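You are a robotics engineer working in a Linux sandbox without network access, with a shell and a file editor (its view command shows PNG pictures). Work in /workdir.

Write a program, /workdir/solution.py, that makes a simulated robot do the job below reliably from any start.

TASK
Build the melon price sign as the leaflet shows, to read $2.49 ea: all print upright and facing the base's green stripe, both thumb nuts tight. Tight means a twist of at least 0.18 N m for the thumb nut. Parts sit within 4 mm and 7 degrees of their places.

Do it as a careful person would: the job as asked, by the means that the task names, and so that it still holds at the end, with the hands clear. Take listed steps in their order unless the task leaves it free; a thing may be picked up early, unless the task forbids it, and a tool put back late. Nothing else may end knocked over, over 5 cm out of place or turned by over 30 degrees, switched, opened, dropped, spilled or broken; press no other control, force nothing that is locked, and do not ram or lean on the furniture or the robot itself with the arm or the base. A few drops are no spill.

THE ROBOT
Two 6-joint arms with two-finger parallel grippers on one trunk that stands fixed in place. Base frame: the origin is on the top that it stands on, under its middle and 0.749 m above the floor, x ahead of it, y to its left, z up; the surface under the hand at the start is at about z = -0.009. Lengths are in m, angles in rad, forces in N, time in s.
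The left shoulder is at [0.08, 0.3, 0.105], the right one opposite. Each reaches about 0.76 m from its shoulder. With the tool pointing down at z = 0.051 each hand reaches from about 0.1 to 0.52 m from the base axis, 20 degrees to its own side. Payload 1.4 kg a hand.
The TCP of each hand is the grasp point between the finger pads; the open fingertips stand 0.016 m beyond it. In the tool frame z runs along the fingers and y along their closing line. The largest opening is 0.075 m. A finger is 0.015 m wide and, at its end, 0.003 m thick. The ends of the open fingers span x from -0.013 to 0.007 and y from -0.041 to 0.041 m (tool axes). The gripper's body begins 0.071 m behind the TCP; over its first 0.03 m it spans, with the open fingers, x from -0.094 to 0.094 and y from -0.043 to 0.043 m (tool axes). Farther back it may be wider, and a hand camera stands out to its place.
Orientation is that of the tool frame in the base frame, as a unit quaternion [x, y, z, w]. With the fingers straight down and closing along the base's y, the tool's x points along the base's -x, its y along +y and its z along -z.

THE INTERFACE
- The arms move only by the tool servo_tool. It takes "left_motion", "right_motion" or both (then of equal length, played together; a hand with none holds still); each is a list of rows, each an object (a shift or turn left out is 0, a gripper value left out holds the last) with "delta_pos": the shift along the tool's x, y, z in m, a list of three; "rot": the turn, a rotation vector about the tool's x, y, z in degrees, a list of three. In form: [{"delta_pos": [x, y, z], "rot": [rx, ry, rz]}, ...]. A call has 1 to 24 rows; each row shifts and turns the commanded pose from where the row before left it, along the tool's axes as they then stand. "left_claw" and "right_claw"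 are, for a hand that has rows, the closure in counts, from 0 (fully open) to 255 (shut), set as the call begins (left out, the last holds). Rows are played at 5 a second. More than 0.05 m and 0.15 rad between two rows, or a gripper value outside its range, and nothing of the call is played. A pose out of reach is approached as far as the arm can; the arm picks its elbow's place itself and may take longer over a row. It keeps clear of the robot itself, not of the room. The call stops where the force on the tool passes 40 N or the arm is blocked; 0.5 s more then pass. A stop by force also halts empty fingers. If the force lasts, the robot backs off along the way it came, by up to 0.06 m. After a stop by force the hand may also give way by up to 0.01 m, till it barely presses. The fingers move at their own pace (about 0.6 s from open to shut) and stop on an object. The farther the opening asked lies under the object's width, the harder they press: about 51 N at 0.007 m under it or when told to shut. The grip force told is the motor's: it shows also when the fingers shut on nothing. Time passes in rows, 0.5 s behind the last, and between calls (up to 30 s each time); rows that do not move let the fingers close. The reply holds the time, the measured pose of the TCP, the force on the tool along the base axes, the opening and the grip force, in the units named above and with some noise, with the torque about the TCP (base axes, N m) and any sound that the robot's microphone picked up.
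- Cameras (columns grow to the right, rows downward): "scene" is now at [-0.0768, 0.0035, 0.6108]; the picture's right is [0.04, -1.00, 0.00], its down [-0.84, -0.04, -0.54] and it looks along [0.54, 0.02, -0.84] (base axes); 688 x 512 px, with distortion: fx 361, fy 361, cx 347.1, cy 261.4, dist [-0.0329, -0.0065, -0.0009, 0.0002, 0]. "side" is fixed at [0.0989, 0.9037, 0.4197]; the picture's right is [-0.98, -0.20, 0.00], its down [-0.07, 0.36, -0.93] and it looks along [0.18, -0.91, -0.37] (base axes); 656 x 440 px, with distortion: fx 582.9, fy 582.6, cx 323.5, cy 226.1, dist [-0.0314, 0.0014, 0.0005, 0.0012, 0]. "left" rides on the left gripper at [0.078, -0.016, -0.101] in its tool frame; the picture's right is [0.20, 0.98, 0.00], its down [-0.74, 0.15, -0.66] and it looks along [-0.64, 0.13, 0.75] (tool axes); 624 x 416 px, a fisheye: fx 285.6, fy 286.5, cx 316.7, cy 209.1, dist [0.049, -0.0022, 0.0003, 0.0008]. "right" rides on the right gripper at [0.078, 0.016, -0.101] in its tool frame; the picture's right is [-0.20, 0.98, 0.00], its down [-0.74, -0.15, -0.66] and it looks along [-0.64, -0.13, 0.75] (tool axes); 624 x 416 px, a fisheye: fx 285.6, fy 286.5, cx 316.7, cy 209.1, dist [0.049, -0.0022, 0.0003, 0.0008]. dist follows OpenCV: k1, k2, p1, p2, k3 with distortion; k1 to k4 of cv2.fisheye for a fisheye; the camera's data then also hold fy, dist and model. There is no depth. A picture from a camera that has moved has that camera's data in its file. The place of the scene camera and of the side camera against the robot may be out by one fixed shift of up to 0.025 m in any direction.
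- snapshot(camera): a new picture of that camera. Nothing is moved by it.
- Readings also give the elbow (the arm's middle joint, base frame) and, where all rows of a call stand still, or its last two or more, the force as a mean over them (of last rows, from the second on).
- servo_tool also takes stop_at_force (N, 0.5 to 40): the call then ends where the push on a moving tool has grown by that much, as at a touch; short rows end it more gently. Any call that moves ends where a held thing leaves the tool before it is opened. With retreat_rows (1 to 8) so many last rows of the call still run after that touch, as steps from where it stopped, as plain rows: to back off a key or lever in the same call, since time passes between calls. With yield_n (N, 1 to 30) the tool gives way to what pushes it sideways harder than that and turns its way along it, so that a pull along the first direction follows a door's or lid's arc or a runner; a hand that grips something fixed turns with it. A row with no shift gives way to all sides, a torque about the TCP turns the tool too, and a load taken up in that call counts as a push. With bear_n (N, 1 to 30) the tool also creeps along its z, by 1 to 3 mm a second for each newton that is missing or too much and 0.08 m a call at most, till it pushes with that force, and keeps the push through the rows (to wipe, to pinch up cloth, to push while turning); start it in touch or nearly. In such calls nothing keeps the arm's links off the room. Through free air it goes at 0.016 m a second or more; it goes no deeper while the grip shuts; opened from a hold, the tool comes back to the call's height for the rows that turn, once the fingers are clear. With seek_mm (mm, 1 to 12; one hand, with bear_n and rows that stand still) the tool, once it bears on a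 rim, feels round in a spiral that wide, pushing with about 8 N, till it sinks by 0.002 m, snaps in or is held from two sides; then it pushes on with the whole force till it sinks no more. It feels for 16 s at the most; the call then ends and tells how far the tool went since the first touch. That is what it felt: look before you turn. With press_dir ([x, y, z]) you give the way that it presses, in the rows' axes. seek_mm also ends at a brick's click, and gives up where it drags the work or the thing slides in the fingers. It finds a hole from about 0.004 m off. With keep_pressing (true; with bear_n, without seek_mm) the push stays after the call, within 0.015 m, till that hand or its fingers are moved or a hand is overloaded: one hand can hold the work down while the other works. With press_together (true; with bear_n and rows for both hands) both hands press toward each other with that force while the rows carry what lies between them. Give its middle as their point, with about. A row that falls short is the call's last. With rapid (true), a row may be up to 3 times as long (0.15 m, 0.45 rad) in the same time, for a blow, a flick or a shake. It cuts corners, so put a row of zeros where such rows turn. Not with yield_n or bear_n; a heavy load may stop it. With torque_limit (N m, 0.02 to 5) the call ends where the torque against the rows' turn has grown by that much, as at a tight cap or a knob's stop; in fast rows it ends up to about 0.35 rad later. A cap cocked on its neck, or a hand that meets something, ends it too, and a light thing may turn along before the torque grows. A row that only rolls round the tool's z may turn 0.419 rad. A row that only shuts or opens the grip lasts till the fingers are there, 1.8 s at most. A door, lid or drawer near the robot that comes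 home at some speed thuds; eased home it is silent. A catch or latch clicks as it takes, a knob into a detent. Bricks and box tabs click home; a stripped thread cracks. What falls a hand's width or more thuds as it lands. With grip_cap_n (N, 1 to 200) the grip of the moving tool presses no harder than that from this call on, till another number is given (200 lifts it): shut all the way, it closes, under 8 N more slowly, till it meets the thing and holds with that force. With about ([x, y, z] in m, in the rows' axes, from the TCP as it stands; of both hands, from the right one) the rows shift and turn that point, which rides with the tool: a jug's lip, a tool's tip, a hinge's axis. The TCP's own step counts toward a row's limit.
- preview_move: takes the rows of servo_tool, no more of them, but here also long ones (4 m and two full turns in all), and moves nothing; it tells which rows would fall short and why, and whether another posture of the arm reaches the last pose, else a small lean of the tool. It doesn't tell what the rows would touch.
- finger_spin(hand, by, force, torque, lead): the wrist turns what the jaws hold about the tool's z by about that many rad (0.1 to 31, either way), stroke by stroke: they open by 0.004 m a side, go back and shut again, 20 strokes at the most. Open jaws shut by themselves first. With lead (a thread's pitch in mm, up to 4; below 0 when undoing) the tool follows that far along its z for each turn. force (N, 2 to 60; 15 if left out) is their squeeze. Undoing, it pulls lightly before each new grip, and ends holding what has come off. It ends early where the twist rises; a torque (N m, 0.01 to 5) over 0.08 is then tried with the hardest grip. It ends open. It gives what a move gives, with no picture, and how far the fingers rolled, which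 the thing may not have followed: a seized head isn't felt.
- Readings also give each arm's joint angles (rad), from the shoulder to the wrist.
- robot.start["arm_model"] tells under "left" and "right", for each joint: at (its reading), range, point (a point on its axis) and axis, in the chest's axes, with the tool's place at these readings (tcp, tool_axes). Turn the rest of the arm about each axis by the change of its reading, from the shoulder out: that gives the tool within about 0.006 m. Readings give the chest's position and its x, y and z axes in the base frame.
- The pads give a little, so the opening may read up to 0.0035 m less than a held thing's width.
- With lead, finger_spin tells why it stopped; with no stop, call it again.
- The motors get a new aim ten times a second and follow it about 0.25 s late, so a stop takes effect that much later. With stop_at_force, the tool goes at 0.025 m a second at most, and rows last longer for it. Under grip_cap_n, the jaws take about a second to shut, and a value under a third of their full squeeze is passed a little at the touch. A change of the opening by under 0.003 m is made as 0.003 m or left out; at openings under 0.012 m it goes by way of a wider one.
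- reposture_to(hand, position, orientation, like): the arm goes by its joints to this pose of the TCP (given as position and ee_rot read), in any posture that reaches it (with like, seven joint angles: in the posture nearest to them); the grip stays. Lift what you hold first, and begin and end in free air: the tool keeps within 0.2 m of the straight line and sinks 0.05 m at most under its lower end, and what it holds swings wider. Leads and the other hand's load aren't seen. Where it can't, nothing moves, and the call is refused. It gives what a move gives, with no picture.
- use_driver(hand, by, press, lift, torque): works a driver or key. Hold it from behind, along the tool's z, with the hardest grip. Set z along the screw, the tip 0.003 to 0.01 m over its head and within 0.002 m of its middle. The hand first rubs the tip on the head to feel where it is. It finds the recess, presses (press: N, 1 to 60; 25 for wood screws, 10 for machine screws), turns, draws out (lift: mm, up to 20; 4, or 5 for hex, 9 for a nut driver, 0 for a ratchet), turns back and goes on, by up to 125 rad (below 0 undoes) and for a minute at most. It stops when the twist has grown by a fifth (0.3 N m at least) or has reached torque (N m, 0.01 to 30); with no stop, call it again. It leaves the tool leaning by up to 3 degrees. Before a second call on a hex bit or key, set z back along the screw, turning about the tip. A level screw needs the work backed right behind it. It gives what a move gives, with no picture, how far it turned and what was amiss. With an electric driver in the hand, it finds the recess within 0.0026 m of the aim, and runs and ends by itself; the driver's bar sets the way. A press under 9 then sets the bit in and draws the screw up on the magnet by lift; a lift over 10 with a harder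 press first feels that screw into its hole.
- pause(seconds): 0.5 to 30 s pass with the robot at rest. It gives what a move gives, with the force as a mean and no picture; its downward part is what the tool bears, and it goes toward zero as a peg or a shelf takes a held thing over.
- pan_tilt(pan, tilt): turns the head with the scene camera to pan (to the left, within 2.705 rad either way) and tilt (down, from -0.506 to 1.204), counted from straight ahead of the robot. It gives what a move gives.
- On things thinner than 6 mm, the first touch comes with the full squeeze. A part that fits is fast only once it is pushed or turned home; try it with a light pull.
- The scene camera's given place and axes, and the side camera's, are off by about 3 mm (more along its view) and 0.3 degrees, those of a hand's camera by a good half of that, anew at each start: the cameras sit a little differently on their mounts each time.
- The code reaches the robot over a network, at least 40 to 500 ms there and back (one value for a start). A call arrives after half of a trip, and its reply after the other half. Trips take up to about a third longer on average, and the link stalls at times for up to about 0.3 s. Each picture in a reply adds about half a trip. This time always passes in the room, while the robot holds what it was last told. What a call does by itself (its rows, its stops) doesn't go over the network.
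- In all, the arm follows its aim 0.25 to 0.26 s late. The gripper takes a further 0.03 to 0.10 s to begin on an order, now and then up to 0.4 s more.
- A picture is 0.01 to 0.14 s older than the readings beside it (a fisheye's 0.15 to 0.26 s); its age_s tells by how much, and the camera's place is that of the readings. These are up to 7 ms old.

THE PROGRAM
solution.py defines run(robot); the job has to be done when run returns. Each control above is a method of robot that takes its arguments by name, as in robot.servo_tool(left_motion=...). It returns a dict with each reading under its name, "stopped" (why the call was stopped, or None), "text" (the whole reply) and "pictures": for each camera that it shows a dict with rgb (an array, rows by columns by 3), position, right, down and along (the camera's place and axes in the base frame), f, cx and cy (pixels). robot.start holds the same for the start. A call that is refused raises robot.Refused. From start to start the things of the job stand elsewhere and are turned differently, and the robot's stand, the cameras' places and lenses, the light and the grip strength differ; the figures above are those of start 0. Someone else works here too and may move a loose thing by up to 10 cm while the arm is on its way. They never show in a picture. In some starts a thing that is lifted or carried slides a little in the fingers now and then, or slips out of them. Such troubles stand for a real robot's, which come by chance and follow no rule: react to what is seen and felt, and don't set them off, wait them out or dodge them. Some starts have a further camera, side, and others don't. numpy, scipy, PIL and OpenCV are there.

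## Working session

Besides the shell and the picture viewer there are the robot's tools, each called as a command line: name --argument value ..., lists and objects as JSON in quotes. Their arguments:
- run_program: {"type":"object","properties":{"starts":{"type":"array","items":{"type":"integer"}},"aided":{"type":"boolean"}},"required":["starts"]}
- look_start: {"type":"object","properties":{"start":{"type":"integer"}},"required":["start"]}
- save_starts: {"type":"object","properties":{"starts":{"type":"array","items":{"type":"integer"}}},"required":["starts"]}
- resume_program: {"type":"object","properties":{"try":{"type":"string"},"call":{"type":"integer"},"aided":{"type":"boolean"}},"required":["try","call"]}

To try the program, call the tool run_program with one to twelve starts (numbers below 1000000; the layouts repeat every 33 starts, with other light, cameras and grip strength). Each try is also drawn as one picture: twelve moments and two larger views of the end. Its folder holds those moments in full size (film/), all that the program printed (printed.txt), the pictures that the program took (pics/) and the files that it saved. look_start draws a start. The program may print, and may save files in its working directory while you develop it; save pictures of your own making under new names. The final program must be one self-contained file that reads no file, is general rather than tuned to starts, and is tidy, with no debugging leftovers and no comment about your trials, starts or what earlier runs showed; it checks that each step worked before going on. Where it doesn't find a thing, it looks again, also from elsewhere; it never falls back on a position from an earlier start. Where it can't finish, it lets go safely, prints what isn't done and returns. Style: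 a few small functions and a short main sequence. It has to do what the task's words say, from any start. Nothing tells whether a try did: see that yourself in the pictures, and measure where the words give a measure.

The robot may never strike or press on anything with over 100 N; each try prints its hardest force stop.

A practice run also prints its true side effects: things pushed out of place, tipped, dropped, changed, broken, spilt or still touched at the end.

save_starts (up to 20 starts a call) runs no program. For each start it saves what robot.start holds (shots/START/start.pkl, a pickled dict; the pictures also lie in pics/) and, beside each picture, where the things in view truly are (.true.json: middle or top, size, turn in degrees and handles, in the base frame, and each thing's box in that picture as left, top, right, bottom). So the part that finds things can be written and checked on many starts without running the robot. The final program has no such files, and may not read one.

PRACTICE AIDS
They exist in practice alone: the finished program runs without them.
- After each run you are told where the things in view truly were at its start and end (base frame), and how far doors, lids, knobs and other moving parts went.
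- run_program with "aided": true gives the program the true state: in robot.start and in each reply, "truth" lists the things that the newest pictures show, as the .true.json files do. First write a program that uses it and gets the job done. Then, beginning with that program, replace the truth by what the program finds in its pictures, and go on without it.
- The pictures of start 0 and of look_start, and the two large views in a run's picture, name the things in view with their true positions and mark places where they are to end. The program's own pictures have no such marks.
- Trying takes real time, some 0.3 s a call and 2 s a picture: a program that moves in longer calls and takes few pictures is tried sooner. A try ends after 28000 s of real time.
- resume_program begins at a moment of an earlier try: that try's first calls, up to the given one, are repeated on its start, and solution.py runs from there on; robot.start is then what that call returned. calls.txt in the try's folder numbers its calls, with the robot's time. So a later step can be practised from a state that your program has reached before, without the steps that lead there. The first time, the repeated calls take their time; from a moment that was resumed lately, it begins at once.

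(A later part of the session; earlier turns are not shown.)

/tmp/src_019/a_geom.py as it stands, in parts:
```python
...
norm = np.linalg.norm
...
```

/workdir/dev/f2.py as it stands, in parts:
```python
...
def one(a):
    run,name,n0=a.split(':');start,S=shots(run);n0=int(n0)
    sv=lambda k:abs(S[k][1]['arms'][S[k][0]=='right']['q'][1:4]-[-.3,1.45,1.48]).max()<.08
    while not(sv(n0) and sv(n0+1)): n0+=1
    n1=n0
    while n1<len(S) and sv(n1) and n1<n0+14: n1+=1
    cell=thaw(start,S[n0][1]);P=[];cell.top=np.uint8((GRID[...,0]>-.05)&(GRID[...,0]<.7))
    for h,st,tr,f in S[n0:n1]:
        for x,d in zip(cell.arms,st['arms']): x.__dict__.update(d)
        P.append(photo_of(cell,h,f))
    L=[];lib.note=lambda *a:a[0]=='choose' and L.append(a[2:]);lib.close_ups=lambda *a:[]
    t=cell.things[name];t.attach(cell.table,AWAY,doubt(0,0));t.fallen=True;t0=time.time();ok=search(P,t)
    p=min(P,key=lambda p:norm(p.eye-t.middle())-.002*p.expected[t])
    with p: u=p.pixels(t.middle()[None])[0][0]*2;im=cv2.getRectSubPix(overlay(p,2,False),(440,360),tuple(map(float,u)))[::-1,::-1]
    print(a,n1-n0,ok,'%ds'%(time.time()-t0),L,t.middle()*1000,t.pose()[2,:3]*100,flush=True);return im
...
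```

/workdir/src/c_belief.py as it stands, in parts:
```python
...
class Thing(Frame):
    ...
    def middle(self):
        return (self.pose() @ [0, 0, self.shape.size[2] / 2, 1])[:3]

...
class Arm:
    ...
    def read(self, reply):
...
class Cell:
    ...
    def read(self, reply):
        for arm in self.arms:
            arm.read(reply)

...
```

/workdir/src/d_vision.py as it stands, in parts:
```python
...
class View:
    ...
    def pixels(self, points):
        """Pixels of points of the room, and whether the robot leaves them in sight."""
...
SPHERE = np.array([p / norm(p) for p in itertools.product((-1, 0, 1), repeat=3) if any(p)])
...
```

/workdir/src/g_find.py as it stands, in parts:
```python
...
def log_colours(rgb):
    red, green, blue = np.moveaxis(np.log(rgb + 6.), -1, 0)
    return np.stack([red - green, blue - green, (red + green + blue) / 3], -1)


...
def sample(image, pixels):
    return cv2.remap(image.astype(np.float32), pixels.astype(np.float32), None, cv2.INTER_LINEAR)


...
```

View /workdir/view/g.png

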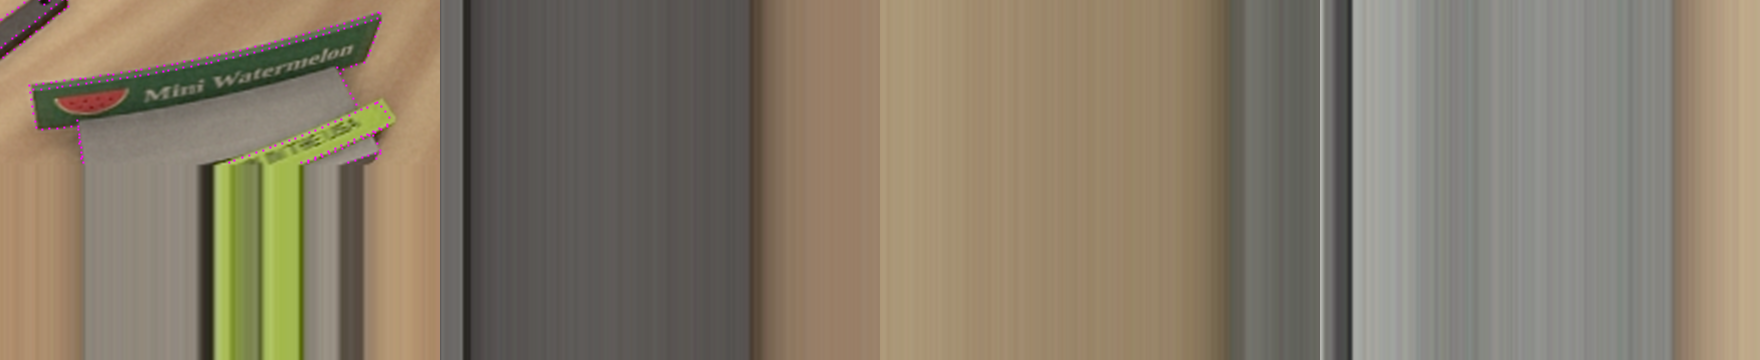

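```bash
cd /workdir/dev; python3 - <<'E'
s=open('f2.py').read()
s=s.replace("run,name,n0=a.split(':')","run,name,n0,*X=a.split(':')")
s=s.replace("    p=min(P,key=lambda p:norm(p.eye-t.middle())-.002*p.expected[t])\n","""    X=np.array(eval(X[0]))/1000 if X else t.middle()
    def d(p):
        with p: return norm(p.eye-X)+(~p.pixels(X+.04*SPHERE)[1]).mean()
    p=min(P,key=d)
    with p: print('colour',100*(log_colours(sample(p.rgb,p.pixels(X[None,None]+[[[0,0,0],[.01,.01,0],[-.01,.01,0]]])[0]))-p.arm.wood).ravel())
""").replace("p.pixels(t.middle()[None])","p.pixels(X[None])")
open('f2.py','w').write(s)
E
python3 f2.py "019_start114:cross bar:335:192,-169,15" "019_start101:tile ea:160:348,-286,24" "019_start105:tile $:200:481,-93,-3" "019_start105:post 1:330:272,393,6"
```

```text
colour [-13.  17.  67. -13.  17.  66. -13.  18.  66.]
019_start101:tile ea:160:348,-286,24 14 False 6s [(5, array([0]))] [     0.     -0. -49972.] [  0.  -0. 100.]
colour [-13.  18.  53. -13.  18.  51. -14.  18.  57.]
019_start105:tile $:200:481,-93,-3 14 False 6s [(5, array([0]))] [     0.     -0. -49973.] [  0.  -0. 100.]
colour [-14.  23.  54. -14.  22.  53.  -4.   6. -29.]
019_start105:post 1:330:272,393,6 14 True 36s [(40, array([68., 68., 66., 66., 64., 63.])), (17, array([157., 156., 155., 151., 148., 147.]))] [ 30. 593.   4.] [100.  -0.   0.]
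colour [   3.   -4. -152.    4.   -3. -156.   -6.   20.  -83.]
019_start114:cross bar:335:192,-169,15 14 True 52s [(34, array([94., 94., 93., 93.,  0.])), (15, array([207., 207., 207., 207., 206.,   0.]))] [ 155. -201.    8.] [   1. -100.  -10.]
```

View /workdir/view/g.png

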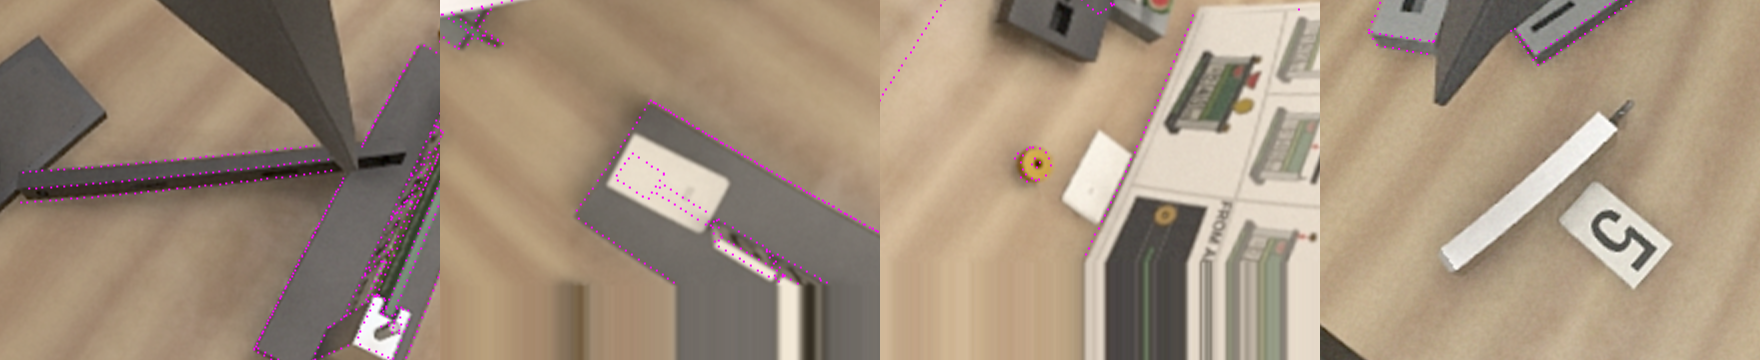

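```bash
cd /workdir && wc src/*.py && cat mk.sh && cat src/g_find.py
```

```text
  119   676  4453 src/a_geom.py
  150  1073  6961 src/b_shapes.py
  255  1377 11573 src/c_belief.py
  304  2094 17590 src/d_vision.py
  174   952  7789 src/e_motion.py
  193  1624 11534 src/f_plan.py
  357  2369 18466 src/g_find.py
  474  2430 20372 src/h_task.py
 2026 12595 98738 total
cat /workdir/src/*.py /workdir/dev/hooks.py /workdir/dev/$1.py > /workdir/solution.py


# ---------------------------------------------------------------- finding things by colour
# A tint is the middle and the spread of (red/green, blue/green, brightness), as logarithms against the table's wood.

WOOD = (0, 0, 0), (.07, .09, 1)
DARK = (-.13, .21, -.65), (.05, .07, .4)
GREY = (-.15, .2, -.12), (.06, .08, .3)
PALE = (-.1, .14, 0), (.05, .05, .5)
PAPER = (-.12, .17, 0), (.07, .07, 3)
GOLD = (.1, -.8, -.3), (.14, .3, 1)
LIME = (-.33, -.75, -.6), (.12, .35, 1)
GREEN = (-.55, -.1, -1), (.17, .15, 1)
RED = (.85, .14, -.6), (.25, .2, 1)
TINTS = {BASE: [DARK], BAR: [DARK], TILE_HOLDER: [GREY, PALE], POST_HOLDER: [GREY, PALE],
         PANEL_HOLDER: [GREY, GREEN], TILE: [PALE], POST: [PALE], STRIP: [LIME], PANEL: [GREEN], NUT: [GOLD],
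         STAR: [GOLD], MELON: [RED, GREEN], LEAFLET: [PAPER]}
PITCH = .0025
GRID = np.moveaxis(np.mgrid[-.15:.95:PITCH, -.95:.85:PITCH, :1], 0, -1)[:, :, 0]
AWAY = shift(z=-50)
FLAT = turn('x', -PI / 2)
RESTS = {STRIP: [np.eye(4), FLAT], POST: FLAT @ turn('z', np.arange(4) * PI / 2),
         BAR: turn('x', np.arange(4) * PI / 2), NUT: turn('x', np.arange(3) * PI / 2)}


def log_colours(rgb):
    red, green, blue = np.moveaxis(np.log(rgb + 6.), -1, 0)
    return np.stack([red - green, blue - green, (red + green + blue) / 3], -1)


def likeness(colours, tints):
    return np.max([np.exp(-.5 * (((colours - middle) / spread) ** 2).sum(-1)) for middle, spread in tints], 0)


def limeness(colours):
    return np.minimum(colours @ [-1, -.4, 0], colours @ [.7, -2, 0])


def sample(image, pixels):
    return cv2.remap(image.astype(np.float32), pixels.astype(np.float32), None, cv2.INTER_LINEAR)


def measure_wood(arm, photos):
    """Notes the colour that the table has for this arm's camera."""
    colours = []
    for photo in photos:
        with photo:
            pixels, seen = photo.pixels(GRID[100:260:4, 180:540:4])
        colours += [sample(photo.rgb, pixels)[seen]] * (photo.arm is arm)
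    arm.wood = np.median(log_colours(np.vstack(colours)), 0)


def chart(photos, tints, height, ignored=(), unknown=0.):
    """A map of the level at this height over the table: how much it has the tints; the ignored things count as unknown."""
    total, weights = .02 * unknown, .02
    for photo in photos:
        with photo:
            points, camera = apply(photo.cell.table.pose() @ shift(z=height), GRID), photo.arm.camera.pose()
            (pixels, seen), free = photo.pixels(points), np.ones(photo.rgb.shape[:2], np.uint8)
            for thing in ignored:
                corners = photo.project(apply(inv(camera) @ thing.pose(), thing.shape.points))
                cv2.fillConvexPoly(free, cv2.convexHull(corners.round().astype(np.int32)), 0)
        rays = points - camera[:3, 3]
        weight = seen * sample(cv2.erode(free, None), pixels) * (rays[..., 2] / norm(rays, axis=-1)) ** 4
        total += weight * sample(likeness(log_colours(cv2.blur(photo.rgb, (3, 3))) - photo.arm.wood, tints), pixels)
        weights += weight
    return (total / weights).astype(np.float32)


def patches(level, width, depth):
    """The places where a patch of this size stands out most on a chart, as (score, pose)."""
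    reach = int(np.hypot(width, depth) / 2 / PITCH) + 6
    cells = np.moveaxis(np.mgrid[-reach:reach + 1, -reach:reach + 1], 0, -1) * PITCH
    yaws, scores = np.arange(0, PI, .01 / max(width, depth, .06)), []
    for yaw in yaws:
        u, v = np.moveaxis(np.abs(cells @ turn('z', yaw)[:2, :2]) - [width / 2, depth / 2], -1, 0)
        zones = (u < 0) & (v < 0), (np.abs(u - .007) < .006) & (v < 0), (np.abs(v - .007) < .006) & (u < 0)
        scores.append(cv2.filter2D(level, -1, sum(k * zone / zone.sum() for k, zone in zip((1, -.5, -.5), zones))))
    best, yaws = np.max(scores, 0), yaws[np.argmax(scores, 0)]
    peaks = (best == cv2.dilate(best, np.ones((15, 15)))) & (best > max(.1, .6 * best.max()))
    return sorted(zip(best[peaks], shift(*GRID[peaks].T) @ turn('z', yaws[peaks])), key=first, reverse=True)[:3]


def evidence(photos, things):
    """Fits the things to the pictures; returns the share of their edges and colours that is there, and how much was expected."""
    found, expected = np.zeros((len(things), 2)), np.full((len(things), 2), 3.)
    for photo in photos:
        with photo:
            photo.found, photo.expected = collections.Counter(), collections.Counter()
            photo.match(things)
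            if things[0].shape is STRIP:
                photo.match_ends(things[0])
            for k, thing in enumerate(things):
                core = thing.shape.boxes[0]
                colours, seen = photo.colours(thing, core[:3] + np.linspace([-.9, 0, .7], [.9, 0, .7], 12)[None] * core[3:])
                found[k] += photo.found[thing], (likeness(colours, TINTS[thing.shape])[seen] > .1).sum()
                expected[k] += photo.expected[thing], seen.sum()
    return (found / expected).mean(0) @ [.8, .2], expected[:, 0].sum()


def choose(photos, thing, guesses, detail=0.):
    """Puts the thing at the guess (parent, pose, doubt) that the pictures bear out best, if any is good enough.

    With detail, a guess gains by explaining more edges than the others."""
    cell, belief = thing.cell, thing.belief
    before = thing.parent, thing.rest, belief.mean, belief.cov
    outcomes, room = [(0, before)], Room(cell.arms[0], cell.load_of(thing), [])
    for guess in guesses:
        thing.attach(*guess)
        share, count = evidence(sorted(photos, key=lambda photo: norm(photo.eye - thing.middle()))[:8], cell.load_of(thing))
        housed = guess[0] is not cell.table
        if share > .6 and (housed or room.gaps(thing.middle()[None], 0)[0] > 0):
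            outcomes.append((share + .04 * housed + detail * np.log(count), (*guess[:2], belief.mean, belief.cov)))
        belief.mean, belief.cov = before[2:]
    note('choose', thing.name, len(guesses), 100 * np.sort([o[0] for o in outcomes])[::-1][:6])
    thing.parent, thing.rest, belief.mean, belief.cov = max(outcomes, key=first)[1]


def first(items):
    return items[0]


def ground_at(thing, places):
    """Heights over the table of the low things at these places, other than this one."""
    cell, tops = thing.cell, []
    for T, half in cell.solids(cell.load_of(thing)):
        x, y, z = (inv(T) @ cell.table.pose() @ places)[..., :3, 3].T
        tops.append((half[2] - z) * ((abs(x) < half[0]) & (abs(y) < half[1]) & (half[2] - z < .06)))
    return np.max(tops, 0)


def leanings(thing, place, width, depth):
    """Poses in which a slab may lean on what is under it at this place, along or across."""
    steps, slopes, found = np.linspace(-.5, .5, 25), np.linspace(-.8, .8, 161), []
    for axis, size, spots in (('y', width, shift(steps * width)), ('x', depth, shift(0, -steps * depth))):
        lifts = (ground_at(thing, place @ spots) + np.outer(slopes, steps * size)).max(1)
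        k = np.argmin(lifts)
        found += [shift(z=lifts[k]) @ place @ turn(axis, np.arctan(slopes[k]))] * bool(abs(slopes[k]) > .005)
    return found


def charted(photos, thing, height):
    """The chart of the thing's tints, without the known things that look like it."""
    shape, others = thing.shape, [other for other in thing.cell.things.values() if other.root() is not thing]
    alike = [other for other in others if other.shape in TINTS and not other.lost()
             and (LEAFLET in (shape, other.shape) or TINTS[other.shape][0] == TINTS[shape][0])]
    return thing.cell.top * chart(photos, TINTS[shape], height, alike, .35 * thing.fallen)


def standing_places(photos, thing):
    """Guesses at where the thing stands on the table."""
    shape = thing.shape
    width, depth, height = (.42, .04, 0) if shape is LEAFLET else 2 * shape.boxes[0, 3:]
    flips = turn('z', [0] if shape in (BAR, STRIP, NUT) else [0, PI]) @ shift(0, -depth / 2 * (shape is LEAFLET))
    places = [T @ flip for _, T in patches(charted(photos, thing, .7 * height), width, depth)
              for flip in flips if ground_at(thing, T) < .012]
    return [(thing.cell.table, T, thing.drift(5, 2, T)) for T in places if shape is not BASE or T[:, 0] @ thing.local()[:, 0] > 0]


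def fallen_places(photos, thing):
    """Guesses at where the part lies, on whichever side, on the table or on something else."""
    levels, guesses = [charted(photos, thing, height) for height in (.005, .016, .028)], []
    boxes, table = thing.shape.boxes, thing.cell.table
    for rest in RESTS.get(thing.shape, [FLAT]):
        corners = apply(rest, np.r_[boxes[:, :3] - boxes[:, 3:], boxes[:, :3] + boxes[:, 3:]])
        width, depth, _ = np.ptp(corners, axis=0)
        poses = shift(*-corners.min(0) - [width / 2, depth / 2, 0]) @ rest
        poses = turn('z', [0, PI] if thing.shape in (POST, NUT, MELON, STAR) else [0]) @ poses
        for _, T in sorted((patch for level in levels for patch in patches(level, width, depth)), key=first)[-5:]:
            for askew, ground in enumerate([shift(z=ground_at(thing, T)) @ T] + leanings(thing, T, width, depth)):
                guesses += [(table, pose, thing.drift(5, 2, pose, askew)) for pose in ground @ poses]
    return guesses


def find_table(photos):
    """Marks the table on the chart; returns the corners of its outline and its four directions."""
    wood = cv2.erode(np.uint8(chart(photos, [WOOD], 0) > .4), None)
    outline = cv2.convexHull(max(cv2.findContours(wood, cv2.RETR_EXTERNAL, cv2.CHAIN_APPROX_SIMPLE)[0], key=cv2.contourArea))
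    photos[0].cell.top = cv2.fillConvexPoly(np.zeros_like(wood), outline, 1)
    return GRID[outline[:, 0, 1], outline[:, 0, 0]], turn('z', np.radians(np.arange(0, 360, 90) - cv2.minAreaRect(outline)[2]))


def raise_walls(cell, corners, sides):
    """The table stands in a corner of the room, with walls behind the leaflet and to its right."""
    back = np.argmax(sides[:, :, 1] @ cell.things['leaflet'].pose()[:, 1])
    for name, side, gap in (('back wall', sides[back], .02), ('side wall', sides[back - 1], .05)):
        Thing(cell, name, WALL, cell.table, side @ shift(0, (corners @ side[:3, 1]).max() + gap), doubt(0, 0))


# ---------------------------------------------------------------- telling front from back

# A zone (x, z, half width, half height) of each front that bears print, where the same front upside down bears little.
PRINT_ZONES = {BASE: (0, 12, 60, 10), TILE: (0, 56, 12, 5), 'tile ea': (0, 22, 12, 3), STRIP: (27, 9, 7, 5),
               PANEL: (-75, 27, 10, 6), MELON: (0, 32, 12, 6), STAR: (0, 40, 15, 12)}


def zones_of(thing, side):
    """A grid on the print zone of the front (-1) or back (1), followed by one on the zone turned upside down."""
    (x, z, *half), (_, depth, height) = np.multiply(PRINT_ZONES.get(thing.name, PRINT_ZONES[thing.shape]), MM), thing.shape.size
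    v, u = np.mgrid[-1:1:10j, -1:1:30j]
    zone = np.stack([-side * (x + u * half[0]), 0 * u + side * depth / 2, z + v * half[1]], -1)
    return np.r_[zone, zone * [-1, 1, -1] + height * UP]


def face_views(arm, thing):
    """Readings from which the arm's camera sees an unread face, as (worth, arm, readings, side)."""
    here, choices = arm.q, viewpoints(arm, thing.middle(), None if arm.other().held() else [])
    eyes = (inv(thing.pose()) @ arm.frames(choices)[-1] @ arm.camera.local())[:, :3, 3]
    detail, views = np.abs(eyes[:, 1]) / norm(eyes, axis=1) ** 2 * np.isin(np.sign(eyes[:, 1]), thing.unread), []
    for k in np.argsort(-detail)[:30]:
        arm.q, side = choices[k], np.sign(eyes[k, 1])
        seen = View(arm).in_sight(thing, zones_of(thing, side))[1]
        views.append((detail[k] * seen.mean() ** 3, arm, choices[k], side))
    arm.q = here
    return views


def read_face(cell, thing):
    """Looks at an unread face from close by; returns which face, and how much print there is in its two zones."""
    views = [view for arm in cell.arms if not arm.held() for view in face_views(arm, thing) if view[0] > .3]
    for worth, arm, q, side in sorted(views, key=first, reverse=True)[:6]:
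        open_to(arm, .075)
        if arm.other().held() is not thing:
            make_way(arm.other(), [q])
        if reach(arm, q):
            photo = look(arm, thing)
            note('FACE', thing.name, side, worth, photo.share(thing))
            if photo.lacks(thing):
                raise Astray(f'the {thing.name} is not where it was')
            colours, seen = photo.colours(thing, zones_of(thing, side))
            return side, [amount_of_print(thing.shape, *zone) for zone in zip(np.split(colours, 2), np.split(seen, 2))]
    raise Setback(f'no view of the face of the {thing.name}')


def amount_of_print(shape, colours, seen):
    """Over 1 where the zone is printed: with the green stripe, a red melon or lettering."""
    if shape is BASE:
        marks = (limeness(colours) > .3) / .1
    elif shape in (PANEL, MELON):
        marks = (colours[..., 0] > .25) / .3
    else:
        marks = np.abs(colours[..., 2] - cv2.blur(colours[..., 2], (15, 1))) / .035
    return marks[seen].sum() / (seen.sum() + 1)


def find_front(cell, thing):
    """Tells by the print which way round the thing is. Top and foot of a fallen plate are told by its front only."""
    side, (upright, upside_down) = read_face(cell, thing)
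    note('ink', upright, upside_down)
    printed, reversible = max(upright, upside_down) > 1, thing.fallen and thing.shape in (TILE, STRIP, PANEL)
    if printed != (side < 0):
        thing.reverse('z')
    if printed and reversible and upside_down > upright:
        thing.reverse('y')
    thing.unread = (-1,) * (reversible and not printed)


# ---------------------------------------------------------------- surveying the table

SURVEY = [(.25, -1), (-.4, -1), (-1.05, -1), (-.5, 0), (.25, 0), (.9, 1), (.25, 1)]
KIT = [('base', BASE, []),
       ('tile holder', TILE_HOLDER, [(f'tile {sign}', TILE, (54 * (i % 4) - 81, 70 * (i // 4) - 35, 32 * (i // 4) + 6))
                                     for i, sign in enumerate('9 $ 7 2. 5 ea 4 3.'.split())]),
       ('post holder', POST_HOLDER, [('post 1', POST, (-102, 0, 5)), ('post 2', POST, (-42, 0, 5)),
                                     ('star topper', STAR, (28, 0, 15)), ('melon topper', MELON, (110, 0, 15))]),
       ('panel holder', PANEL_HOLDER, [('name panel', PANEL, (0, 25, 4))]),
       ('leaflet', LEAFLET, []), ('origin strip', STRIP, []), ('cross bar', BAR, []), ('nut 1', NUT, []), ('nut 2', NUT, [])]


def calibrate_camera(arm):
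    """Places the camera against its own open fingers."""
    photo, fingers = Photo(arm), Frame(arm.cell.belief, arm, np.eye(4), doubt(.2, .2))
    photo.covers, fingers.shape = [], OPEN_FINGERS
    photo.match([fingers], least=.6)


def survey(cell, aside=0.):
    """Takes pictures of the whole table from above with both hands."""
    photos = []
    park_both(cell)
    for arm in cell.arms:
        s = SIDE[arm.hand]
        if not arm.held():
            open_to(arm, .075)
        for pan, roll in SURVEY:
            if reach(arm, np.array([s * (pan + aside), -.3, 1.45, 1.48, -.15 * s * roll, 1.57 * s * roll])):
                photos.append(Photo(arm))
        make_way(arm, [arm.other().q])
    return photos


def list_kit(cell):
    for name, shape, parts in KIT:
        thing = Thing(cell, name, shape, cell.table, AWAY, doubt(0, 0))
        for part_name, part_shape, place in parts:
            Thing(cell, part_name, part_shape, thing, shift(*np.multiply(place, MM)), doubt(.4, .4))
    cell.things['origin strip'].homes = [(cell.things['panel holder'], shift(0, -.025, .008), doubt([2, .4, .3], .4))]


def close_ups(cell, point):
    """Up to four pictures of a place from close by, from different sides."""
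    photos = []
    for arm in [arm for arm in cell.arms if not arm.held()]:
        choices = viewpoints(arm, point, distances=(.16, .3))
        eyes = (arm.frames(choices)[-1] @ arm.camera.local())[:, :3, 3]
        for _ in range(2 * bool(len(choices))):
            apart = np.min([norm(eyes - photo.eye, axis=1) for photo in photos] + [0 * eyes[:, 0] + .15], 0)
            if reach(arm, choices[np.argmax(apart * (eyes - point)[:, 2] / norm(eyes - point, axis=1) ** 2)]):
                photos.append(look(arm))
        make_way(arm, [arm.other().q])
    return photos


def search(photos, thing):
    """Looks for the thing in the pictures; tells whether it is there, else it stays where it was thought to be."""
    cell, last = thing.cell, thing.local()
    stay = [(cell.table, last, thing.drift(5, 2))] * (not thing.lost())
    thing.attach(cell.table, AWAY @ last, doubt(0, 0))
    choose(photos, thing, stay + thing.homes + (fallen_places if thing.fallen else standing_places)(photos, thing))
    if thing.lost():
        thing.attach(cell.table, last, thing.drift(5, 2, last))
        return False
    if thing.fallen and thing.parent is cell.table:
        spot, photos = thing.middle(), photos + close_ups(cell, thing.middle())
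        guesses = [(cell.table, thing.local(), thing.drift(2, 1))] + thing.homes + fallen_places(photos, thing)
        choose(photos, thing, [g for g in guesses if norm((g[0].pose() @ g[1])[:3, 3] - spot) < .12], detail=.25)
    if thing.shape in PRINT_ZONES and (thing.fallen or thing.shape is STRIP):
        thing.unread = (-1, 1) * (thing.parent is cell.table or thing.shape is STRIP)
    thing.fallen &= thing.parent is cell.table
    return True


def take_stock(cell, needed, photos=()):
    """Makes sure of where everything is; needed things that aren't found are looked for again from other places."""
    missing = [thing for thing in cell.things.values() if thing.parent is cell.table and thing.shape in TINTS]
    for aside in cell.random.permutation([.1, .3, -.2]):
        photos = photos or survey(cell, aside)
        missing = [thing for thing in sorted(missing, key=lambda thing: thing.fallen) if not search(photos, thing)]
        photos, names = (), [thing.name for thing in needed if thing.root() in missing]
        if not names:
            return
    raise Astray('not found: ' + ', '.join(names))


def explore(cell):
    for arm in cell.arms:
        calibrate_camera(arm)
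    for arm in cell.arms:
        arm.drive([np.r_[arm.q[0], .1, 1.2, 1.45, 0, 0], PARK])
    photos = survey(cell)
    align_cameras(photos)
    for arm in cell.arms:
        measure_wood(arm, photos)
    outline = find_table(photos)
    list_kit(cell)
    take_stock(cell, list(cell.things.values()), photos)
    raise_walls(cell, *outline)
```

```bash
cd /workdir && cat src/h_task.py
```

```text
# ---------------------------------------------------------------- taking and handing over

def approach(arm, part, grasp, opening):
    """Goes to the part and closes in on it by sight, until it is between the open fingers."""
    open_to(arm, opening)
    near, halfway, _, far = way_out(arm, part.pose() @ grasp)
    travel(arm, arm.joints(part.pose() @ grasp @ far))
    for stop, tolerance in ((far, .002), (halfway, .002), (near, .002), (np.eye(4), .001)):
        if look(arm, part).lacks(part) and not arm.other().held():
            raise Astray(f'the {part.name} is not where it was')
        settle(arm, lambda: part.pose() @ grasp @ stop, tolerance)


def close_on(arm, part, width):
    arm.grip(0, wait=4)
    note('GRIP', arm.opening * 1000)
    if not max(.001, width - .006) < arm.opening < width + .002:
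        let_go(arm, width)
        raise Astray(f'the {part.name} is not between the fingers')


def take_hold(arm, part, grasp, width, lean=np.eye(4)):
    approach(arm, part, grasp @ lean, min(width + SPARE, .075))
    close_on(arm, part, width)
    slip = untwist(inv(arm.pose()) @ part.pose() @ grasp) * [1, 0, 1, 0, 1, 0]
    part.attach(arm, twist(slip) @ inv(grasp), doubt([1, .5, 1], [.7, 1.2, .7], grasp))


def deepened(arm, part, grasp, width):
    """A grasp close to the ground, lowered until the fingertips touch down."""
    tools = shift(z=-np.arange(.0005, .006, .0005)) @ part.pose() @ grasp
    touching = Room(arm, [part]).clearance(arm.joints(tools), width) < -.0003
    return inv(part.pose()) @ tools[np.argmax(touching)] if touching.any() else grasp


def pick(arm, part, grasp, width, lean):
    make_way(arm.other(), [arm.joints(part.pose() @ grasp @ lean @ STANDOFF)])
    part.homes = [(part.parent, part.local(), 2 * part.play())]
    grasp = deepened(arm, part, grasp @ lean, width) @ inv(lean)
    take_hold(arm, part, grasp, width, lean)
    for T in (shift(z=.008) @ arm.pose(), above(arm, arm.pose(), .03, .06)):
        steer(arm, T, pace=.15)
    look(arm, part)


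def hold_out(arm, part):
    """Holds the part between the arms with its front toward the other hand's side."""
    places = np.vstack([meeting_places(arm.cell) for _ in range(3)])
    tools, room = places @ inv(part.local()), Room(arm, postures=[])
    cost = strain(room, [(tools, np.full(len(tools), arm.opening))]) + places[:, :3, 1] @ [-1, -2 * SIDE[arm.hand], 2]
    q = arm.joints(tools[np.argsort(cost)[:40]])
    q = q[np.argmax(np.minimum(room.clearance(q, arm.opening, True), .04))]
    make_way(arm.other(), [q])
    travel(arm, q)


def hand_over(arm, part, grasp, width):
    """The arm takes the part out of the other hand."""
    giver, places = arm.other(), np.vstack([meeting_places(arm.cell) for _ in range(3)])
    hold, openings = places @ inv(part.local()), np.full(len(places), width + SPARE)
    cost = strain(Room(arm, [part], []), [(places @ grasp, openings), (places @ grasp @ STANDOFF, openings)])
    cost += strain(Room(giver, postures=[]), [(hold, openings), (hold @ STANDOFF, openings)])
    places, hold, cost = (a[np.isfinite(cost)] for a in (places, hold, cost))
    if not len(places):
        raise Setback(f'no place to hand over the {part.name}')
    gap = np.minimum(Room(giver, postures=[]).clearance(giver.joints(hold), giver.opening, True),
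                     Room(arm, [part], []).clearance(arm.joints(places @ grasp @ STANDOFF), width + SPARE))
    cost += (np.maximum(.05 - gap, 0) / .015) ** 2 + .3 * norm(giver.joints(hold) - giver.q, axis=1)
    meeting = giver.joints(hold[np.argmin(cost)])
    make_way(arm, [meeting])
    travel(giver, meeting)
    look(giver)
    take_hold(arm, part, grasp, width)
    let_go(giver, giver.opening)
    look(arm)


def let_go(arm, width):
    arm.grip(width + SPARE, wait=3)
    steer(arm, arm.pose() @ way_out(arm, arm.pose())[-1])


def put_down(arm):
    """Sets the held part on a free patch of the table, if possible where both arms reach it."""
    cell, part, room = arm.cell, arm.held(), Room(arm, postures=[])
    x, y, yaw = cell.random.uniform([.14, -.5, -PI], [.5, .5, PI], (3000, 3)).T
    spots = cell.table.pose() @ shift(x, y) @ turn('z', yaw)
    tools, openings = spots @ inv(part.local()), np.full(len(spots), arm.opening + SPARE)
    cost = strain(room, [(shift(z=z) @ tools, openings) for z in (.004, LIFT)])
    room.poses, room.halves = room.poses[1:], room.halves[1:]
    space = room.gaps(apply(spots, part.shape.points), 0).min(1)
    cost += np.where(space > .015, .3 / np.clip(space, .015, .1), np.inf)
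    cost += sum(40 * np.maximum(np.hypot(x - .06, y - .3 * s) - .42, 0) for s in SIDE.values())
    if not np.isfinite(cost.min()):
        raise Setback(f'no room to put down the {part.name}')
    spot, tool = spots[np.argmin(cost)], tools[np.argmin(cost)]
    make_way(arm.other(), [arm.joints(tool)])
    travel(arm, arm.joints(shift(z=LIFT) @ tool))
    settle(arm, lambda: shift(z=.006) @ tool, .002)
    steer(arm, shift(z=-.003) @ tool, pace=.1)
    part.attach(cell.table, inv(cell.table.pose()) @ spot, doubt([3, 3, 0], [0, 0, 2]))
    let_go(arm, arm.opening)
    look(arm)


def choose_twin(cell, job):
    """Of two like parts that are still to be had, lets the job take the handier one."""
    def cost():
        try:
            return job.cost if plan(cell, job)[-1] is not cell.table else 100
        except Setback:
            return np.inf

    def swap():
        a.__dict__, b.__dict__ = b.__dict__, a.__dict__
        a.name, b.name = b.name, a.name

    a, b = job.part, cell.things[job.part.name.replace(' 1', ' 2')]
    if a is not b and a.parent not in cell.arms:
        before = cost()
        swap()
        if cost() > before:
            swap()


def fetch(cell, job):
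    """Gets the part into the hand that can seat it."""
    for _ in range(8):
        if job.part.unread and job.part.parent in cell.arms:
            hold_out(job.part.parent, job.part)
            find_front(cell, job.part)
            continue
        (arm, *grip), *rest = plan(cell, job)
        if job.part.parent is not arm:
            pick(arm, job.part, *grip, job.lean)
        elif not rest:
            return arm
        elif rest[0] is cell.table:
            job.relays += 1
            put_down(arm)
        else:
            hand_over(arm.other(), job.part, *rest[0][1:])
    raise Setback(f'no hand can seat the {job.part.name}')


# ---------------------------------------------------------------- seating

THREAD = .005


class Job:
    """A part and its way in: marks are where its two ends enter, as (thing, x, z); depth is how far it then sinks."""

    def __init__(self, part, marks, half, depth, rise=.02, turns=(0,)):
        self.part, self.marks, self.half, self.depth, self.rise, self.turns = part, marks, half, depth, rise, turns
        self.turn, self.lean, self.long, self.cameras, self.chain, self.relays = 0, LEANS[0], half > .1, [], [], 0

    def mouth(self, end=0):
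        """The frame where the end -1 or 1 of the part, or its middle, enters."""
        frames = [host.pose() @ shift(x, 0, z) for host, x, z in self.marks]
        a, b = (T[:3, 3] for T in frames)
        y = np.cross(frames[0][:3, 2] + frames[1][:3, 2], b - a)
        axes = np.transpose([b - a, y, np.cross(b - a, y)])
        T = shift(*(a + b + end * (b - a)) / 2)
        T[:3, :3] = axes / norm(axes, axis=0)
        return T

    def seat(self):
        return self.mouth() @ shift(z=-self.depth)

    def place(self):
        """The part's seat as (host, pose on it, doubt)."""
        host = self.marks[0][0].root() if self.long else self.marks[0][0]
        return host, inv(host.pose()) @ self.seat(), self.part.play()

    def seated(self):
        return self.part.parent is self.place()[0] and all(norm(self.miss(end) + self.depth * UP) < .0045 for end in (-1, 1))

    def way(self):
        """Poses that the hand has to take the part through."""
        swings = [turn('z', a) @ shift(z=z) for a in (-.6, .6) for z in (-THREAD, 0)] * (self.part.shape is NUT)
        return self.seat() @ np.array([np.eye(4), *swings, shift(z=self.depth + .009), shift(z=self.depth + self.rise)])

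    def foot(self, end=0):
        return turn('z', -self.turn) @ shift(end * self.half)

    def miss(self, end=0):
        """Where that end of the part is against its mouth."""
        return (inv(self.mouth(end)) @ self.part.pose() @ self.foot(end))[:3, 3]

    def tool(self, offset, end=0):
        """The tool pose that holds that end at an offset from its mouth."""
        return self.mouth(end) @ offset @ inv(self.part.local() @ self.foot(end))


def watch(job):
    """Looks at the part and its seat, both of which may have given a little."""
    arm = job.cameras[0]
    if arm.held():
        job.part.loosen(job.part.slide(.2, .3))
    shake(arm.cell)
    photos = [look(camera) for camera in job.cameras]
    note('   ..', job.miss(-1) * 1000, job.miss(1) * 1000, arm.cell.last[arm.hand + '_contact_force'])
    return photos


def shake(cell):
    """The parts of the sign may have rocked in their seats, or come back to rest."""
    base, *parts = cell.load_of(cell.things['base'])
    for part in parts:
        cell.belief.blur(part.at, .8 * part.play(), keep=.6)


def wanted(job):
    rows = []
    for end, (host, _, _) in zip((-1, 1), job.marks):
        point = job.mouth(end)[:3, 3]
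        rows.append(job.mouth()[:3, :3].T @ (point_sway(job.part, point) - point_sway(host, point)))
    return np.vstack(rows)


def call_watcher(arm, job):
    """Brings the other camera to watch the part go in."""
    postures = [arm.q] + [arm.joints(job.tool(shift(z=z)) @ back) for z in (0, -job.depth) for back in (np.eye(4), STANDOFF)]
    things = [job.part] + arm.cell.load_of(arm.cell.things['base'])
    if take_view(arm.other(), things, job.mouth()[:3, 3], wanted(job) * np.tile([.7, 1, .5], 2)[:, None], postures):
        job.cameras.append(arm.other())


def enter(arm, job, end=0, slant=np.eye(4)):
    """Lines an end of the part up over its mouth and lowers it; tells whether it went in."""
    def hover(height):
        steer(arm, job.tool(shift(z=height) @ slant, end))
        learn(arm, job.tool(shift(z=height if height > .002 else job.miss(end)[2]) @ slant, end))

    def astray():
        return max(np.abs((job.miss(e) - slant[:3, 3])[:2] * [.4 if end else 1, 1]).max() for e in ([end] if end else [-1, 1]))

    for attempt in range(4):
        for _ in range(3):
            hover(.003)
            if astray() < .0006:
                break
        watch(job)
        if job.miss(end)[2] > .01:
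            raise Setback(f'the {job.part.name} is caught on the way to its seat')
        if astray() < .0008:
            break
    height = min(job.miss(end)[2], .003)
    while job.miss(end)[2] > -.003:
        if job.miss(end)[2] - height > (.004 if end else .007):
            return False
        height -= .002
        note('down', height * 1000)
        hover(height)
        watch(job)
    return True


def push_home(arm, job):
    """Pushes the part down to its seat, rocking it where it sticks; tells whether it got there."""
    angle = min(.04, .0015 / job.half)
    for rock in [np.eye(4)] + [turn(axis, s * a) for axis, a in zip('zyx', (angle, angle, .04)) for s in (1, -1)]:
        height = job.miss()[2]
        while job.miss()[2] - height < .007 and height > -job.depth - .01:
            height = min(height, job.miss()[2]) - (.012 if height > .02 - job.depth else .004)
            steer(arm, job.tool(shift(z=height) @ rock), pace=.15)
            note('push', height * 1000, job.miss() * 1000)
            if job.long:
                watch(job)
        steer(arm, arm.pose())
        watch(job)
        if job.miss()[2] < .003 - job.depth:
            return job.miss()[2] > -.008 - job.depth
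    return False


def bring(arm, job):
    make_way(arm.other(), [arm.joints(job.tool(shift(z=z))) for z in (0, job.rise)])
    travel(arm, arm.joints(above(arm, job.tool(np.eye(4)), .01, job.rise)))
    job.cameras = [arm]
    if watch(job)[0].lacks(arm.cell.things['base']):
        raise Astray('the base is not where it was')
    settle(arm, lambda: above(arm, job.tool(np.eye(4)), .01, job.rise), .002)
    first = int(np.sign((inv(job.mouth()) @ arm.camera.pose())[0, 3]))
    steps = [(end, shift(-.002 * end * (job.part.shape is not BAR)) @ turn('y', .052 * first)) for end in (first, -first)]
    steps = steps if job.long else [(0, np.eye(4))]
    steer(arm, job.tool(shift(z=.009) @ steps[0][1], steps[0][0]), pace=.2)
    call_watcher(arm, job)
    watch(job)
    return steps


def seat(arm, job):
    for step in bring(arm, job):
        note('STEP', step[:1])
        if not any(enter(arm, job, *step) for _ in range(4)):
            raise Setback(f'the {job.part.name} does not go in')
    if not push_home(arm, job):
        raise Setback(f'the {job.part.name} sticks')
    job.part.attach(*job.place())
    job.turn = 0
    let_go(arm, arm.opening)
    if all(photo.lacks(job.part) for photo in watch(job)):
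        lose(arm.cell, job)
        raise Astray(f'the {job.part.name} did not stay in its place')
    note('SITS', job.miss(-1) * 1000, job.miss(1) * 1000)


# ---------------------------------------------------------------- tightening

STROKE_STEP = .12
TIGHT = .36


def longest_stroke(cell, nut):
    """The arm, the grasp and the angles about the stud for the longest clockwise stroke."""
    angles, strokes = np.arange(PI, -2 * PI, -STROKE_STEP), []
    for arm, tilt in itertools.product(cell.arms, np.radians(range(15, 41, 5))):
        grasp, room = shift(z=.013 + .0025 * tilt) @ turn('y', -tilt) @ DOWN @ inv(PAD), Room(arm, [nut], [])
        stages = [(nut.pose() @ shift(z=z - nut.local()[2, 3]) @ turn('z', angles) @ grasp, 0 * angles + .04) for z in (.154, .161)]
        cost = strain(room, stages)
        for good, run in itertools.groupby(range(len(angles)), lambda k: cost[k] < 5):
            run = list(run)
            if good and len(run) > 4:
                strokes.append((min(len(run), 20) - 12 * tilt, arm, grasp, angles[run][:22]))
    if not strokes:
        raise Setback(f'no hand can turn the {nut.name}')
    return max(strokes, key=first)[1:]


def swing(arm, nut, grasp, angles, **options):
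    q = arm.joints(nut.pose() @ turn('z', angles) @ grasp)
    return arm.drive(np.clip(q[1:] + lead(arm, np.diff(q, axis=0)), LOW, HIGH), **options)


def swung(arm, nut, grasp, angles):
    """How many of the angles of a stroke the hand has passed."""
    return np.argmin(norm(arm.joints(nut.pose() @ turn('z', angles) @ grasp) - arm.q, axis=1))


def pull_tight(arm, nut, grasp, angles):
    """Turns on in small steps until the twist has been high enough twice running; tells whether it was."""
    twists = [0]
    for angle in np.arange(angles[swung(arm, nut, grasp, angles)], angles[-1], -.03):
        swing(arm, nut, shift(z=-.002) @ grasp, np.array([angle + .03, angle]))
        twists.append(arm.torque[2])
        if min(twists[-2:]) > TIGHT:
            break
    note('twists', 100 * np.array(twists))
    return min(twists[-2:]) > TIGHT


def tighten(cell, job):
    """Runs the nut down its stud stroke by stroke, until it holds the full twist right from a fresh grip."""
    nut, snug = job.part, False
    arm, grasp, angles = longest_stroke(cell, nut)
    note('STROKES', arm.hand, np.degrees(np.ptp(angles)), np.degrees(np.arccos(-grasp[2, 2])))
    make_way(arm.other(), arm.joints(nut.pose() @ turn('z', angles[::3]) @ grasp))
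    job.cameras, start = [arm], turn('z', angles[0]) @ grasp
    approach(arm, nut, turn('z', angles[len(angles) // 2]) @ grasp, .04)
    for _ in range(80):
        swing(arm, nut, grasp, angles[max(swung(arm, nut, grasp, angles), 1)::-1])
        watch(job)
        settle(arm, lambda: nut.pose() @ start, .0015, 2)
        close_on(arm, nut, NUT.size[0])
        resists = snug or not swing(arm, nut, shift(z=-.001) @ grasp, angles, torque_limit=.2)
        pulled = resists and pull_tight(arm, nut, grasp, angles)
        turned = swung(arm, nut, grasp, angles) * STROKE_STEP
        tight, snug, sunk = snug and pulled and turned < .4, arm.torque[2] > .2, turned / (2 * PI) * MM
        note('STROKE', turned, nut.local()[2, 3] * 1000, arm.torque[2], cell.last[arm.hand + '_contact_force'])
        nut.attach(nut.parent, shift(STUD * MM, 0, np.clip(nut.local()[2, 3] - sunk, .154, .161)), doubt(.3, [.3, .3, 0]))
        arm.grip(.04)
        if tight:
            let_go(arm, NUT.size[0])
            if job.miss()[2] > -job.depth - THREAD / 2:
                raise Setback(f'the {nut.name} binds before it is down')
            return
    raise Setback(f'the {nut.name} does not get tight')


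# ---------------------------------------------------------------- the job


def jobs_of(things):
    base, bar, posts = things['base'], things['cross bar'], [things['post 1'], things['post 2']]

    def into(name, host, x, half, depth, **options):
        return Job(things[name], [(host, x + end * half, host.shape.size[2]) for end in (-1, 1)], abs(half), depth, **options)

    jobs = [into(f'tile {sign}', base, .041 * (i - 2), .018, .012, rise=.07) for i, sign in enumerate(['$', '2.', '4', '9', 'ea'])]
    jobs += [into('post 1', base, -.116, .012, .019, rise=.07), into('post 2', base, .116, -.012, .019, rise=.07)]
    jobs += [Job(things[name], [(post, .0057, .143) for post in posts], .1103, depth, rise=.03)
             for name, depth in (('origin strip', .0665), ('name panel', .049))]
    jobs += [Job(bar, [(post, STUD * MM, .167) for post in posts], .119, .024, turns=(0, PI))]
    jobs += [Job(things[f'nut {i + 1}'], [(post, STUD * MM + x, .167) for x in (-MM, MM)], MM, .0075,
                 turns=np.radians(range(0, 360, 30))) for i, post in enumerate(posts)]
    return jobs + [into('melon topper', bar, -.045, .012, .009), into('star topper', bar, .045, .012, .009)]


def lose(cell, job):
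    """Gives up the part's place; it may be back where it came from, in its seat or anywhere on the table."""
    job.part.homes, job.part.fallen, job.turn = job.part.homes[:1] + [job.place()], True, 0
    job.part.attach(cell.table, AWAY, doubt(0, 0))


def regroup(cell, job):
    """After a setback: feels whether the part is still held, and if so draws it out of its seat."""
    arm = job.part.parent
    if arm in cell.arms:
        arm.grip(0, wait=4)
        if arm.opening < .001:
            return lose(cell, job)
        job.part.loosen(job.part.slide(3, 3))
        look(arm)
        if norm(job.miss()[:2]) < .01 and job.miss()[2] < .008:
            steer(arm, shift(z=.012 - job.miss()[2]) @ arm.pose(), pace=.15)


def fit(cell, job):
    for thing in (cell.things['base'], job.part):
        if len(thing.unread) > 1:
            find_front(cell, thing)
    if not job.seated():
        choose_twin(cell, job)
        seat(fetch(cell, job), job)
    if job.part.shape is NUT:
        tighten(cell, job)


def persist(cell, job):
    """Fits one part, trying again after setbacks."""
    trouble = None
    for attempt in range(10):
        try:
            if trouble:
                regroup(cell, job)
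                park_both(cell)
                job.part.fallen |= isinstance(trouble, Astray) and attempt > 1
                if isinstance(trouble, Astray) or attempt % 3 == 0 or job.part.lost():
                    take_stock(cell, [cell.things['base'], job.part])
            return fit(cell, job)
        except Setback as setback:
            print(f'{job.part.name}: {setback}')
            note('SETBACK', setback)
            trouble = setback
    raise trouble


def withdraw(arm):
    """Leaves the hand empty and clear of everything."""
    try:
        if arm.held():
            put_down(arm)
        make_way(arm, [arm.other().q])
    except Setback as setback:
        print(f'The {arm.hand} hand stays where it is: {setback}')


def run(robot):
    cell, jobs = Cell(robot), []
    try:
        explore(cell)
        jobs = jobs_of(cell.things)
        while jobs:
            persist(cell, jobs[0])
            del jobs[0]
        print('The sign is built.')
    except (Setback, robot.Refused) as reason:
        print(f'Not done ({reason}):', ', '.join(job.part.name for job in jobs) or 'the whole sign')
    for arm in sorted(cell.arms, key=lambda arm: not arm.held()):
        withdraw(arm)
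```

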